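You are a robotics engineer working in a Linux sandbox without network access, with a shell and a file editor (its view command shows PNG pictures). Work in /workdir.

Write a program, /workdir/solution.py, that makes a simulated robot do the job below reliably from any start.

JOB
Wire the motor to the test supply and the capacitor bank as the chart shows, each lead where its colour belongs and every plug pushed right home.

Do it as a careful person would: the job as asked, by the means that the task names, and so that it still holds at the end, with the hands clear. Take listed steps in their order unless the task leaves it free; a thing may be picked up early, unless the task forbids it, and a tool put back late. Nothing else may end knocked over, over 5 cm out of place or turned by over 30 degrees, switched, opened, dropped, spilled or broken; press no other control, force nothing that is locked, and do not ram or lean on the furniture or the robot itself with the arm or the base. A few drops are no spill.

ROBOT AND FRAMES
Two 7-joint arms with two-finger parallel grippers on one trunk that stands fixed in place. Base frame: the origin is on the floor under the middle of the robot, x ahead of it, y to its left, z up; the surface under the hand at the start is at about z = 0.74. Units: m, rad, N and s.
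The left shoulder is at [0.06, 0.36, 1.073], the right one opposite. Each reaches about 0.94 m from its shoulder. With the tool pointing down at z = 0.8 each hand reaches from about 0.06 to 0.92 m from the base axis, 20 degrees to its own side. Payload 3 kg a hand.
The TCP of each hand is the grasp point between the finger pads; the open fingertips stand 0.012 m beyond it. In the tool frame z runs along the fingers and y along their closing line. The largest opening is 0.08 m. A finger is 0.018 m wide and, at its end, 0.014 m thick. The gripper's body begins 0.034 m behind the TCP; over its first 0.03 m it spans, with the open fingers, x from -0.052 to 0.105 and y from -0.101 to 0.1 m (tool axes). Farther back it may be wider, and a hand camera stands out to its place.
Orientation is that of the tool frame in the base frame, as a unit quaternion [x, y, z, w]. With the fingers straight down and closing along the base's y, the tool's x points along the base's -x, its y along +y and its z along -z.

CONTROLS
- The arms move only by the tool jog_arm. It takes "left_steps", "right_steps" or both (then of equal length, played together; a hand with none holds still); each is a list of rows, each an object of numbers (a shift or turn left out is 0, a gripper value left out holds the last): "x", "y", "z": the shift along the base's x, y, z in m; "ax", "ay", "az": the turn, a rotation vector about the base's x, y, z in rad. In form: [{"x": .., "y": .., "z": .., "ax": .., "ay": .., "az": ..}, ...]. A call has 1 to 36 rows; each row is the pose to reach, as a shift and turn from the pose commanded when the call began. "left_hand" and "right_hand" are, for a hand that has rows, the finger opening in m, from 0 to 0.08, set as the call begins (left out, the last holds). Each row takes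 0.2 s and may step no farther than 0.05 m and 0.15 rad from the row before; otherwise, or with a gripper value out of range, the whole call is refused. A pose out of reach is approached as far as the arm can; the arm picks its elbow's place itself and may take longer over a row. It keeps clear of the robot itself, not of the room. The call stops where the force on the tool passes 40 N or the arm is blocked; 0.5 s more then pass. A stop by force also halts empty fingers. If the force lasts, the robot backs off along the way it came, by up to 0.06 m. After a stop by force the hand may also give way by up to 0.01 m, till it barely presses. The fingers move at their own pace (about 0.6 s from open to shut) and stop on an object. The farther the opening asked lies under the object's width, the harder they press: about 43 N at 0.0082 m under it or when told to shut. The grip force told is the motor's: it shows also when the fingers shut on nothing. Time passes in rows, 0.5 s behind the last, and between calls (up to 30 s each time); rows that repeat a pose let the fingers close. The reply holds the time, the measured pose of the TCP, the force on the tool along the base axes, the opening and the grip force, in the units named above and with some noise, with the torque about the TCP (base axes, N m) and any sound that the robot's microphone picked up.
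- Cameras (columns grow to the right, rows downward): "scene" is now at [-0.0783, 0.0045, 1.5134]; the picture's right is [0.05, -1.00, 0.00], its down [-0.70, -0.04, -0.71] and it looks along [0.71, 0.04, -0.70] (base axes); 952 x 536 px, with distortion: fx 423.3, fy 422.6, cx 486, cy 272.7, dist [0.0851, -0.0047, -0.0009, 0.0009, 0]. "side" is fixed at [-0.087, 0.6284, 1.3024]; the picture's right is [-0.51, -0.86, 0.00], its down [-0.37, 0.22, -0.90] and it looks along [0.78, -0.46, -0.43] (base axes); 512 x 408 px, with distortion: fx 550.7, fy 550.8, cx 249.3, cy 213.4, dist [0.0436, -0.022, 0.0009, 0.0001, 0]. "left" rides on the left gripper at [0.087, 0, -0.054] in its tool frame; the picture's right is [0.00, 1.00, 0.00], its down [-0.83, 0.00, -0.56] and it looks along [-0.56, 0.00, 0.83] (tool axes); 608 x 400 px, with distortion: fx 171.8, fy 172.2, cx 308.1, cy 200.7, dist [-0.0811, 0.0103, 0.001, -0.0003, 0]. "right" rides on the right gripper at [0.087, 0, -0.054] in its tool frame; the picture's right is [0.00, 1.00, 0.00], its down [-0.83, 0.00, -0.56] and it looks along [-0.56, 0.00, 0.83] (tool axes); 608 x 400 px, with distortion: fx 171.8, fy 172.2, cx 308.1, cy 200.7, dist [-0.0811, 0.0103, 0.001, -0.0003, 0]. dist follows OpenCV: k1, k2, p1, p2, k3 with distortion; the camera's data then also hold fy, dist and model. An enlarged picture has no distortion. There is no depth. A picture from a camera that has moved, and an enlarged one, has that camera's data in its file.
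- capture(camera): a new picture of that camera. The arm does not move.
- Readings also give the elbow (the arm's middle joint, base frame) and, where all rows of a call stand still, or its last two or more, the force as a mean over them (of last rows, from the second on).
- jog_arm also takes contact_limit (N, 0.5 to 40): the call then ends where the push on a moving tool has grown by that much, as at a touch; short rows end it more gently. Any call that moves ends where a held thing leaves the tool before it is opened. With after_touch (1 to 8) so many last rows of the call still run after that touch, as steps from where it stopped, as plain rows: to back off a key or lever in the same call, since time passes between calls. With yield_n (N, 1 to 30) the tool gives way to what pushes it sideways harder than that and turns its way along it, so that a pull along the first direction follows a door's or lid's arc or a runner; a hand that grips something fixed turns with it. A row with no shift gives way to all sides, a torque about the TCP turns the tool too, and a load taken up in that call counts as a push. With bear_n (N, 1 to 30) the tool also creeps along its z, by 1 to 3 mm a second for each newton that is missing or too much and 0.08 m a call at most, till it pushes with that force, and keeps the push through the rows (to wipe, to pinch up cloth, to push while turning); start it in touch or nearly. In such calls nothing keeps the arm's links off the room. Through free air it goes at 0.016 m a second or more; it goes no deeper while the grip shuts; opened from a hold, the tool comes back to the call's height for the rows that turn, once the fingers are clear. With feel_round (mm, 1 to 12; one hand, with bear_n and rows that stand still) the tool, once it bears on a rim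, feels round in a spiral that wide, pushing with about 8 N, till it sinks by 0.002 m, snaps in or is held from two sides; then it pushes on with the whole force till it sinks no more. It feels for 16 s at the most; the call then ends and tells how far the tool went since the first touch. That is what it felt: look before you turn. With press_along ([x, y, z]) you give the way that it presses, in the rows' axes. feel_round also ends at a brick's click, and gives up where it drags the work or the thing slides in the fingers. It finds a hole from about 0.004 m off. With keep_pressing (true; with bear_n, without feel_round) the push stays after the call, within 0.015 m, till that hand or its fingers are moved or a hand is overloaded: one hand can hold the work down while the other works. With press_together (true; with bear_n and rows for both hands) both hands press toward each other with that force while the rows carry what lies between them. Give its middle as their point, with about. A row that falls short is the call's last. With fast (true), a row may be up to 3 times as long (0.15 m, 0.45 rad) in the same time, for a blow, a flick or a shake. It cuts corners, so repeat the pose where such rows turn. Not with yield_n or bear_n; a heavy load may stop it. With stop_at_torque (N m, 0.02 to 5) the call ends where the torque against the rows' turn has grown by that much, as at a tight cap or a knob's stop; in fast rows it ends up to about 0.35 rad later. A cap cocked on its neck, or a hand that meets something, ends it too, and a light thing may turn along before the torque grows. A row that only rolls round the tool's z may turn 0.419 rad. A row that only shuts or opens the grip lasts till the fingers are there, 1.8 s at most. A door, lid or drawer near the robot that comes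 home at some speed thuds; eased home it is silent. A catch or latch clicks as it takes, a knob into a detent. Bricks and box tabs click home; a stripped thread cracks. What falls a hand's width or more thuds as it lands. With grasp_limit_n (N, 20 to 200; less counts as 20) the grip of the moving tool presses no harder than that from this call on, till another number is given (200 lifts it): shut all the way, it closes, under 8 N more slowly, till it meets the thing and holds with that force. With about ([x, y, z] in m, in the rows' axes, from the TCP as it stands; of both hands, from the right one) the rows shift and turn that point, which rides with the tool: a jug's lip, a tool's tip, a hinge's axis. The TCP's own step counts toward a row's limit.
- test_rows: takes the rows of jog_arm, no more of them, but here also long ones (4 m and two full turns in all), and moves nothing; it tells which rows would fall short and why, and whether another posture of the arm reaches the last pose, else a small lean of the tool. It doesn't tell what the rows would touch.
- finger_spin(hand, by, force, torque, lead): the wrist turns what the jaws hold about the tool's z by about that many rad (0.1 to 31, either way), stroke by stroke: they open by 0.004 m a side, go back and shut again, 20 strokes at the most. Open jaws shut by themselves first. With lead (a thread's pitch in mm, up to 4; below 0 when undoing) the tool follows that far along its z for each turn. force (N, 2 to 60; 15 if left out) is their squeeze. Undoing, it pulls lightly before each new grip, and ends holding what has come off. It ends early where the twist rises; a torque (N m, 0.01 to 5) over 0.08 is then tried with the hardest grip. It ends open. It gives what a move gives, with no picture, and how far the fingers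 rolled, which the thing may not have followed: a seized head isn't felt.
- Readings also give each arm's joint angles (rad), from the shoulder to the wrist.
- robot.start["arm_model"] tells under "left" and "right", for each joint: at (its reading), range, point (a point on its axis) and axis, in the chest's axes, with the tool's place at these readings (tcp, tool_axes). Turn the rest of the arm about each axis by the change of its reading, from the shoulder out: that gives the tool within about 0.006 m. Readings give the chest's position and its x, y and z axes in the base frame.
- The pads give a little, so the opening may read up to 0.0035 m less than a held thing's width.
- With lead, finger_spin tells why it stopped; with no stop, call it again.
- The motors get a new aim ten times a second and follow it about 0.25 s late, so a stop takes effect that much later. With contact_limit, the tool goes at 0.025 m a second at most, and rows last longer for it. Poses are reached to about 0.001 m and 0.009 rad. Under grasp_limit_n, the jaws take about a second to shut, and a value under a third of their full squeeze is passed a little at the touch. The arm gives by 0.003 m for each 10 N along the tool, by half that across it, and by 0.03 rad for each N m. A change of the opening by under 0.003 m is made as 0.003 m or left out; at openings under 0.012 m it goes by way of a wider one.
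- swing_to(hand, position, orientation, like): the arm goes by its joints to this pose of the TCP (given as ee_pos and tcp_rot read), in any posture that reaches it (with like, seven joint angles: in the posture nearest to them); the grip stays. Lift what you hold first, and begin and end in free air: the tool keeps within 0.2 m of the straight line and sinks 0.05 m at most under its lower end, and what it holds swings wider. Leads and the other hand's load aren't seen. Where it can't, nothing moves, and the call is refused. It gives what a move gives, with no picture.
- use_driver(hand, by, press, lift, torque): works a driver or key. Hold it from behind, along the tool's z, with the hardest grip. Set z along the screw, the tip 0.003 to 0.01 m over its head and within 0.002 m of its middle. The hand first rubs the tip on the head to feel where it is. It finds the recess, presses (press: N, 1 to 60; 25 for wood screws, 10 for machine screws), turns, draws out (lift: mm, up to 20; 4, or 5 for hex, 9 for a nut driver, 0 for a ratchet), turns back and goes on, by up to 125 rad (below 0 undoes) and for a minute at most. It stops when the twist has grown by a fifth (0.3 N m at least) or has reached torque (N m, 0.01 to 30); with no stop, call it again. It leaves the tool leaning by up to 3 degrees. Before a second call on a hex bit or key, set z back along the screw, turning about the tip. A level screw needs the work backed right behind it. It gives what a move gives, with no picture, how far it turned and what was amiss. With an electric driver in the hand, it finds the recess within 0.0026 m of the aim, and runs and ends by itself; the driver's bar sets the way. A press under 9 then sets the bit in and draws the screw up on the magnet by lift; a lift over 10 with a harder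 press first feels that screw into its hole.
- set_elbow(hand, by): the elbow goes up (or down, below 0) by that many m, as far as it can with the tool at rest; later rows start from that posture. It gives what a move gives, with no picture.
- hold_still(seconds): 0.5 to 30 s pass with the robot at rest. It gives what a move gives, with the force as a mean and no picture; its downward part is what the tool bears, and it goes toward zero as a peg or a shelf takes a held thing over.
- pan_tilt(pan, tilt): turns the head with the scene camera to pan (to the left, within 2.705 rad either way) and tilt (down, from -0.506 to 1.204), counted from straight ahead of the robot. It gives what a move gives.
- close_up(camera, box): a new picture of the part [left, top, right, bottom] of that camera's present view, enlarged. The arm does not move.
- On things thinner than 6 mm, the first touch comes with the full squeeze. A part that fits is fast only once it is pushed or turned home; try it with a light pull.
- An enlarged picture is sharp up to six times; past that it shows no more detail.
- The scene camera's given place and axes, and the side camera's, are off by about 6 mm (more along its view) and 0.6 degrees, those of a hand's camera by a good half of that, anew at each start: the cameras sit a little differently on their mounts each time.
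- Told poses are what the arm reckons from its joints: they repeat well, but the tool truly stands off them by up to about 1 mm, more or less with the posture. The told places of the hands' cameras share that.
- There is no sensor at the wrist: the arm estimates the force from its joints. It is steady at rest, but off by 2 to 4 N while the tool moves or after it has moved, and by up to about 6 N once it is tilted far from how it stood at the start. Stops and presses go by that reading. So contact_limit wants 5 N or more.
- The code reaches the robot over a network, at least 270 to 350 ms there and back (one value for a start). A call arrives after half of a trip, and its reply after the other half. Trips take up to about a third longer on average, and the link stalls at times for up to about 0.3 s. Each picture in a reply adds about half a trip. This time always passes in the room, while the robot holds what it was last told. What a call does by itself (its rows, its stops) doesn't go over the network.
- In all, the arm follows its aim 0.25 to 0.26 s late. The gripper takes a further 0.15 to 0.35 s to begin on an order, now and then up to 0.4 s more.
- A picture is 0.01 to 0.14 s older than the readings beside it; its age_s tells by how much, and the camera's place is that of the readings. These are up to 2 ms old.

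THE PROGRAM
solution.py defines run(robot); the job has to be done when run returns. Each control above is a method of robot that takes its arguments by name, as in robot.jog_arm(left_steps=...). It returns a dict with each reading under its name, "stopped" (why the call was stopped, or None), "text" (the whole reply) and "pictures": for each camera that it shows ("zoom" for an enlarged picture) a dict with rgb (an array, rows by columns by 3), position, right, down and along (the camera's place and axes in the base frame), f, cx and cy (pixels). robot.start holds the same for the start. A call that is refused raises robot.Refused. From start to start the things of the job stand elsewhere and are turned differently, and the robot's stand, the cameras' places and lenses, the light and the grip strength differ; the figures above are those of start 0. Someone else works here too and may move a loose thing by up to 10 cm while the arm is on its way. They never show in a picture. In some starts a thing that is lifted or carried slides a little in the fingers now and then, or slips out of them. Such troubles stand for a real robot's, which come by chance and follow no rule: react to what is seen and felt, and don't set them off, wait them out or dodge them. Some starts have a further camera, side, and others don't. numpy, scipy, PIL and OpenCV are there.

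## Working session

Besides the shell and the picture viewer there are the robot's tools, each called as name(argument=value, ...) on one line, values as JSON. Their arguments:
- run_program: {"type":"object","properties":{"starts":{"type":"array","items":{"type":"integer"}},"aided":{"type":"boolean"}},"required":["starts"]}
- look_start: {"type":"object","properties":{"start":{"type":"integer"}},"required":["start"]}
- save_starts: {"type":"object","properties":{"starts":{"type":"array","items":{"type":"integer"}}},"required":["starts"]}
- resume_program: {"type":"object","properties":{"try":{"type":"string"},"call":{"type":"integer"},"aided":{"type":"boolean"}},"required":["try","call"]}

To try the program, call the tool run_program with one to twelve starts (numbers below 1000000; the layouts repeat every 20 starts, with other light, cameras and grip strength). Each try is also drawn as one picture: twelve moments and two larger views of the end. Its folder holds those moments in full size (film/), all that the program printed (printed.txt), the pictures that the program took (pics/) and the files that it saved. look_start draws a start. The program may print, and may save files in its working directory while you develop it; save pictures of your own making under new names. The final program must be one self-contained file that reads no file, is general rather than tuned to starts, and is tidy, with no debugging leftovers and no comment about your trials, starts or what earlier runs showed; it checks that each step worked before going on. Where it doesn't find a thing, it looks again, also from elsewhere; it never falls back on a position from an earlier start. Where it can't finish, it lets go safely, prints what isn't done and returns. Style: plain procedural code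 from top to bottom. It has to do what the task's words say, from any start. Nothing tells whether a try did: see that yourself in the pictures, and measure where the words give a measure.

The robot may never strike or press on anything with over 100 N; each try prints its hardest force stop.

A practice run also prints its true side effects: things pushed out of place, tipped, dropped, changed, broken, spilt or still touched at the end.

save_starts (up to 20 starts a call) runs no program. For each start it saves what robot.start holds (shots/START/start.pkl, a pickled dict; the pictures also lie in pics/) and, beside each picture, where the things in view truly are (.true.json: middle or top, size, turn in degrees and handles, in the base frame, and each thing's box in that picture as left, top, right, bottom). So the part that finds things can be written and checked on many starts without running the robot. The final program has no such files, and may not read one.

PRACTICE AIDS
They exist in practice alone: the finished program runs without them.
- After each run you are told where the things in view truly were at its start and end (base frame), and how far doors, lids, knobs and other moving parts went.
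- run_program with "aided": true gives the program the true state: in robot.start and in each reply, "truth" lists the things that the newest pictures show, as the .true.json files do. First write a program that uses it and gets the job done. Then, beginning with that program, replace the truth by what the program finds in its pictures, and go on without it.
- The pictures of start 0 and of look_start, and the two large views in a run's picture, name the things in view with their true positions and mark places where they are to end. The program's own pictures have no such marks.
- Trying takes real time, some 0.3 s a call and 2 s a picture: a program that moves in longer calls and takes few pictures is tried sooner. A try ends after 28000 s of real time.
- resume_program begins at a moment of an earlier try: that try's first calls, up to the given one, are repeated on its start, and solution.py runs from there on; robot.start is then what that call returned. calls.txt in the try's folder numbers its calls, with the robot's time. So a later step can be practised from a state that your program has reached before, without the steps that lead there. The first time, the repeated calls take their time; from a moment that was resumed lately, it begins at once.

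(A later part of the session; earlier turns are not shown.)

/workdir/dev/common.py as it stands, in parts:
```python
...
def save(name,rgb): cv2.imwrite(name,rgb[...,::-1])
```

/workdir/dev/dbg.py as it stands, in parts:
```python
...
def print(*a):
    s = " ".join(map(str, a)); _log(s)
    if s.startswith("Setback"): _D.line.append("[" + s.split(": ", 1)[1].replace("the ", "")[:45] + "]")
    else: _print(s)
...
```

View /workdir/dev/a.png

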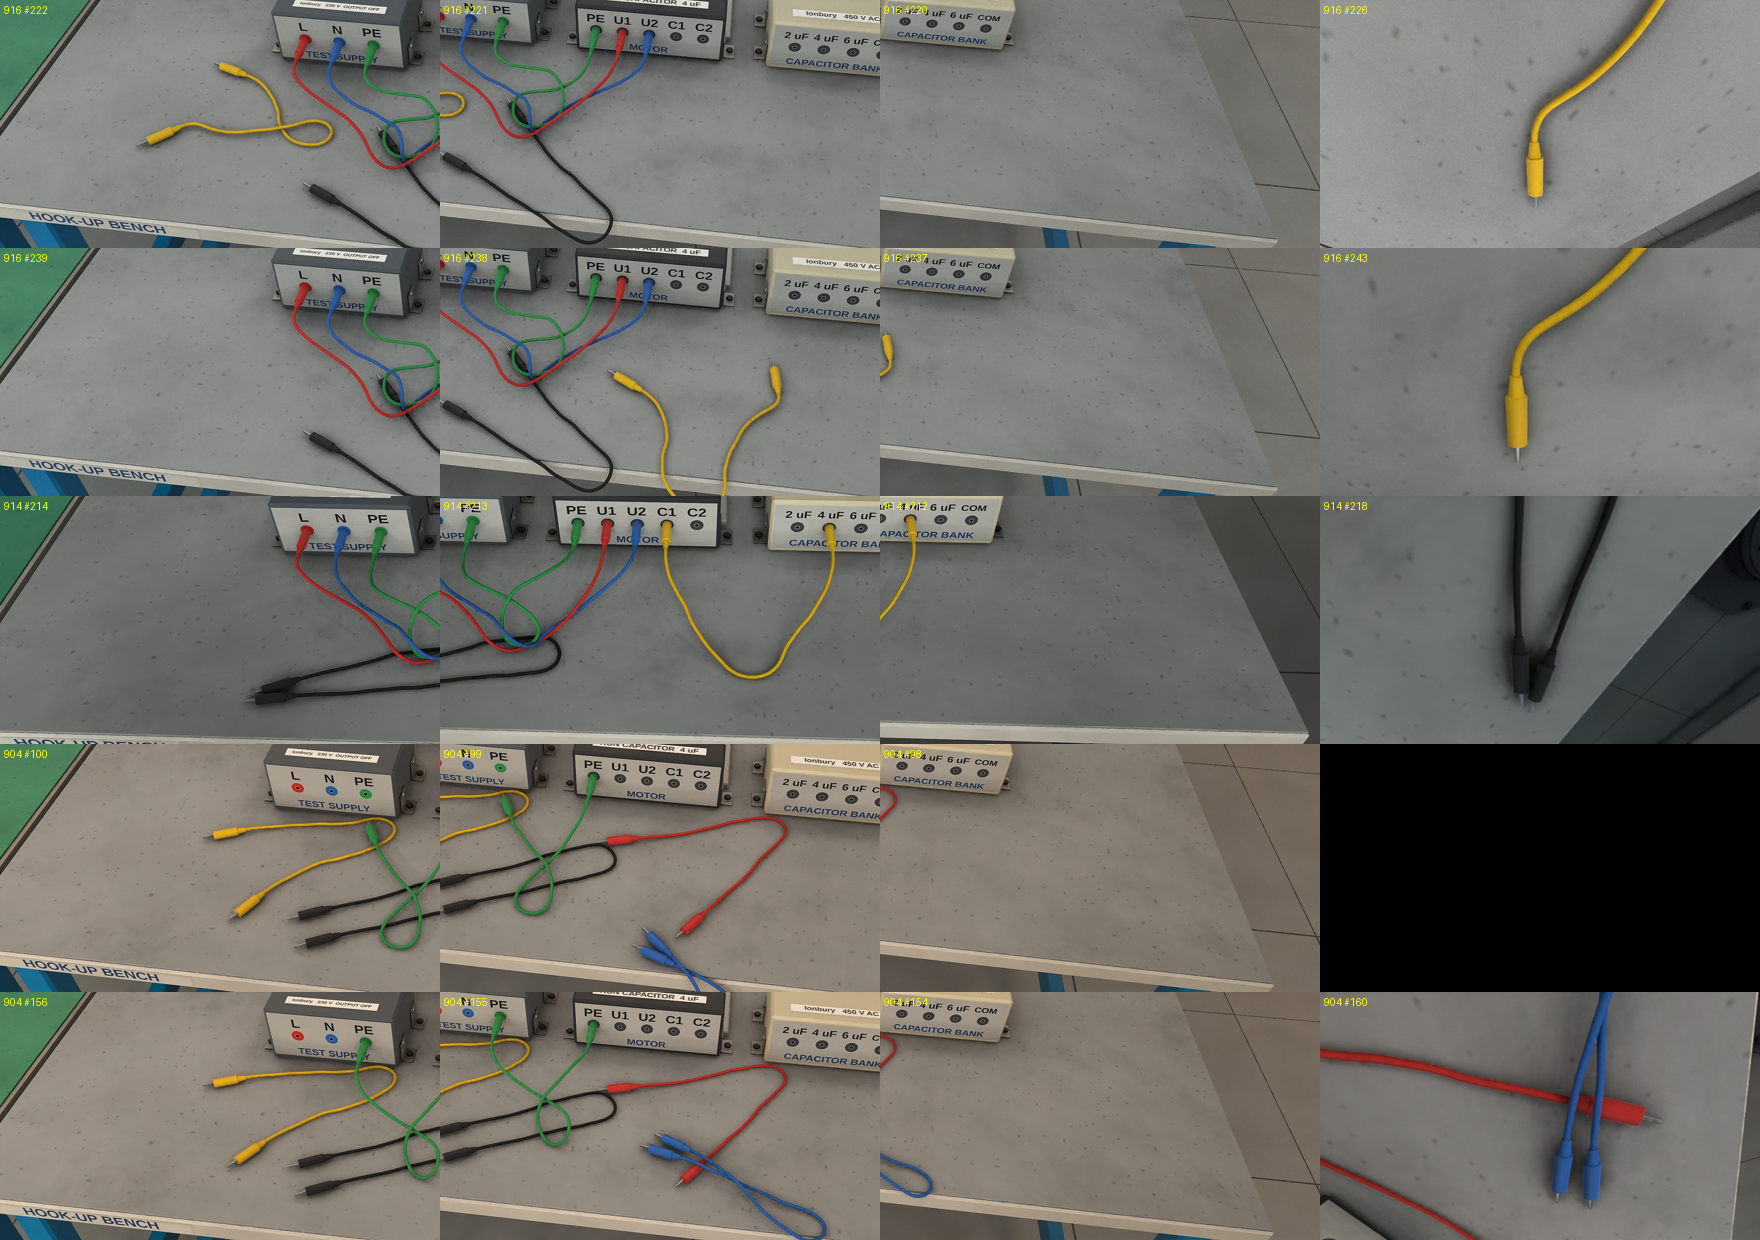

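```bash
cd /workdir && python3 - <<'E'
import glob, re
from PIL import Image, ImageDraw
for d in sorted(glob.glob('runs/036_*')):
    c=[l.split() for l in open(d+'/calls.txt')]
    s=''.join({'swing_to':'S','close_up':'c','jog_arm':'j','test_rows':'t','capture':'C'}.get(x[3],'?') for x in c)
    starts=[m.start() for m in re.finditer('ccc(?=[tj])',s)][1:]
    steps=[s[a:b] for a,b in zip(starts,starts[1:])]
    print(d[-3:],'steps',len(steps),'pushes',sum(x.endswith('cjS') for x in steps),'draw-outs',sum(bool(re.match('ccct+j{6}',x)) for x in steps),'extra looks',sum(not x.startswith('ccct') for x in steps))
run='036_start904'
c=[l.split() for l in open('runs/%s/calls.txt'%run)]
f=dict(zip([int(x[0]) for x in c if x[3]=='close_up'],sorted(glob.glob('runs/%s/pics/*_zoom.png'%run))))
m=Image.new('RGB',(1216,397))
for k,j in enumerate((84,95)): m.paste(Image.open(f[j]).convert('RGB').resize((608,397)),(608*k,0))
m.save('dev/a.png')
E
sed -n '84,97p' runs/036_start904/calls.txt | tr '\n' ';'
```

```text
902 steps 11 pushes 10 draw-outs 0 extra looks 0
903 steps 12 pushes 10 draw-outs 0 extra looks 0
904 steps 16 pushes 12 draw-outs 1 extra looks 0
908 steps 12 pushes 10 draw-outs 0 extra looks 0
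909 steps 12 pushes 10 draw-outs 0 extra looks 0
910 steps 11 pushes 10 draw-outs 0 extra looks 0
911 steps 11 pushes 10 draw-outs 0 extra looks 0
912 steps 12 pushes 10 draw-outs 0 extra looks 0
913 steps 10 pushes 10 draw-outs 0 extra looks 0
914 steps 13 pushes 10 draw-outs 0 extra looks 0
916 steps 15 pushes 10 draw-outs 0 extra looks 0
917 steps 13 pushes 10 draw-outs 0 extra looks 0
84 232.1 s close_up;85 234.5 s jog_arm;86 237.3 s jog_arm;87 238.7 s jog_arm;88 258.7 s jog_arm;89 260.5 s jog_arm;90 262.4 s jog_arm;91 279.9 s jog_arm;92 281.1 s jog_arm;93 283.1 s jog_arm;94 284.7 s jog_arm;95 285.1 s close_up;96 286.8 s jog_arm;97 289.7 s swing_to;
```

View /workdir/dev/a.png

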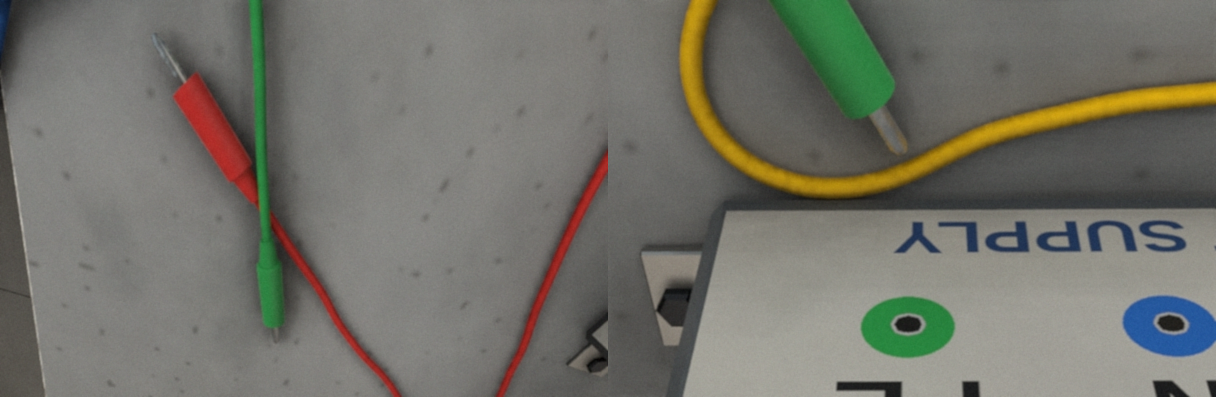

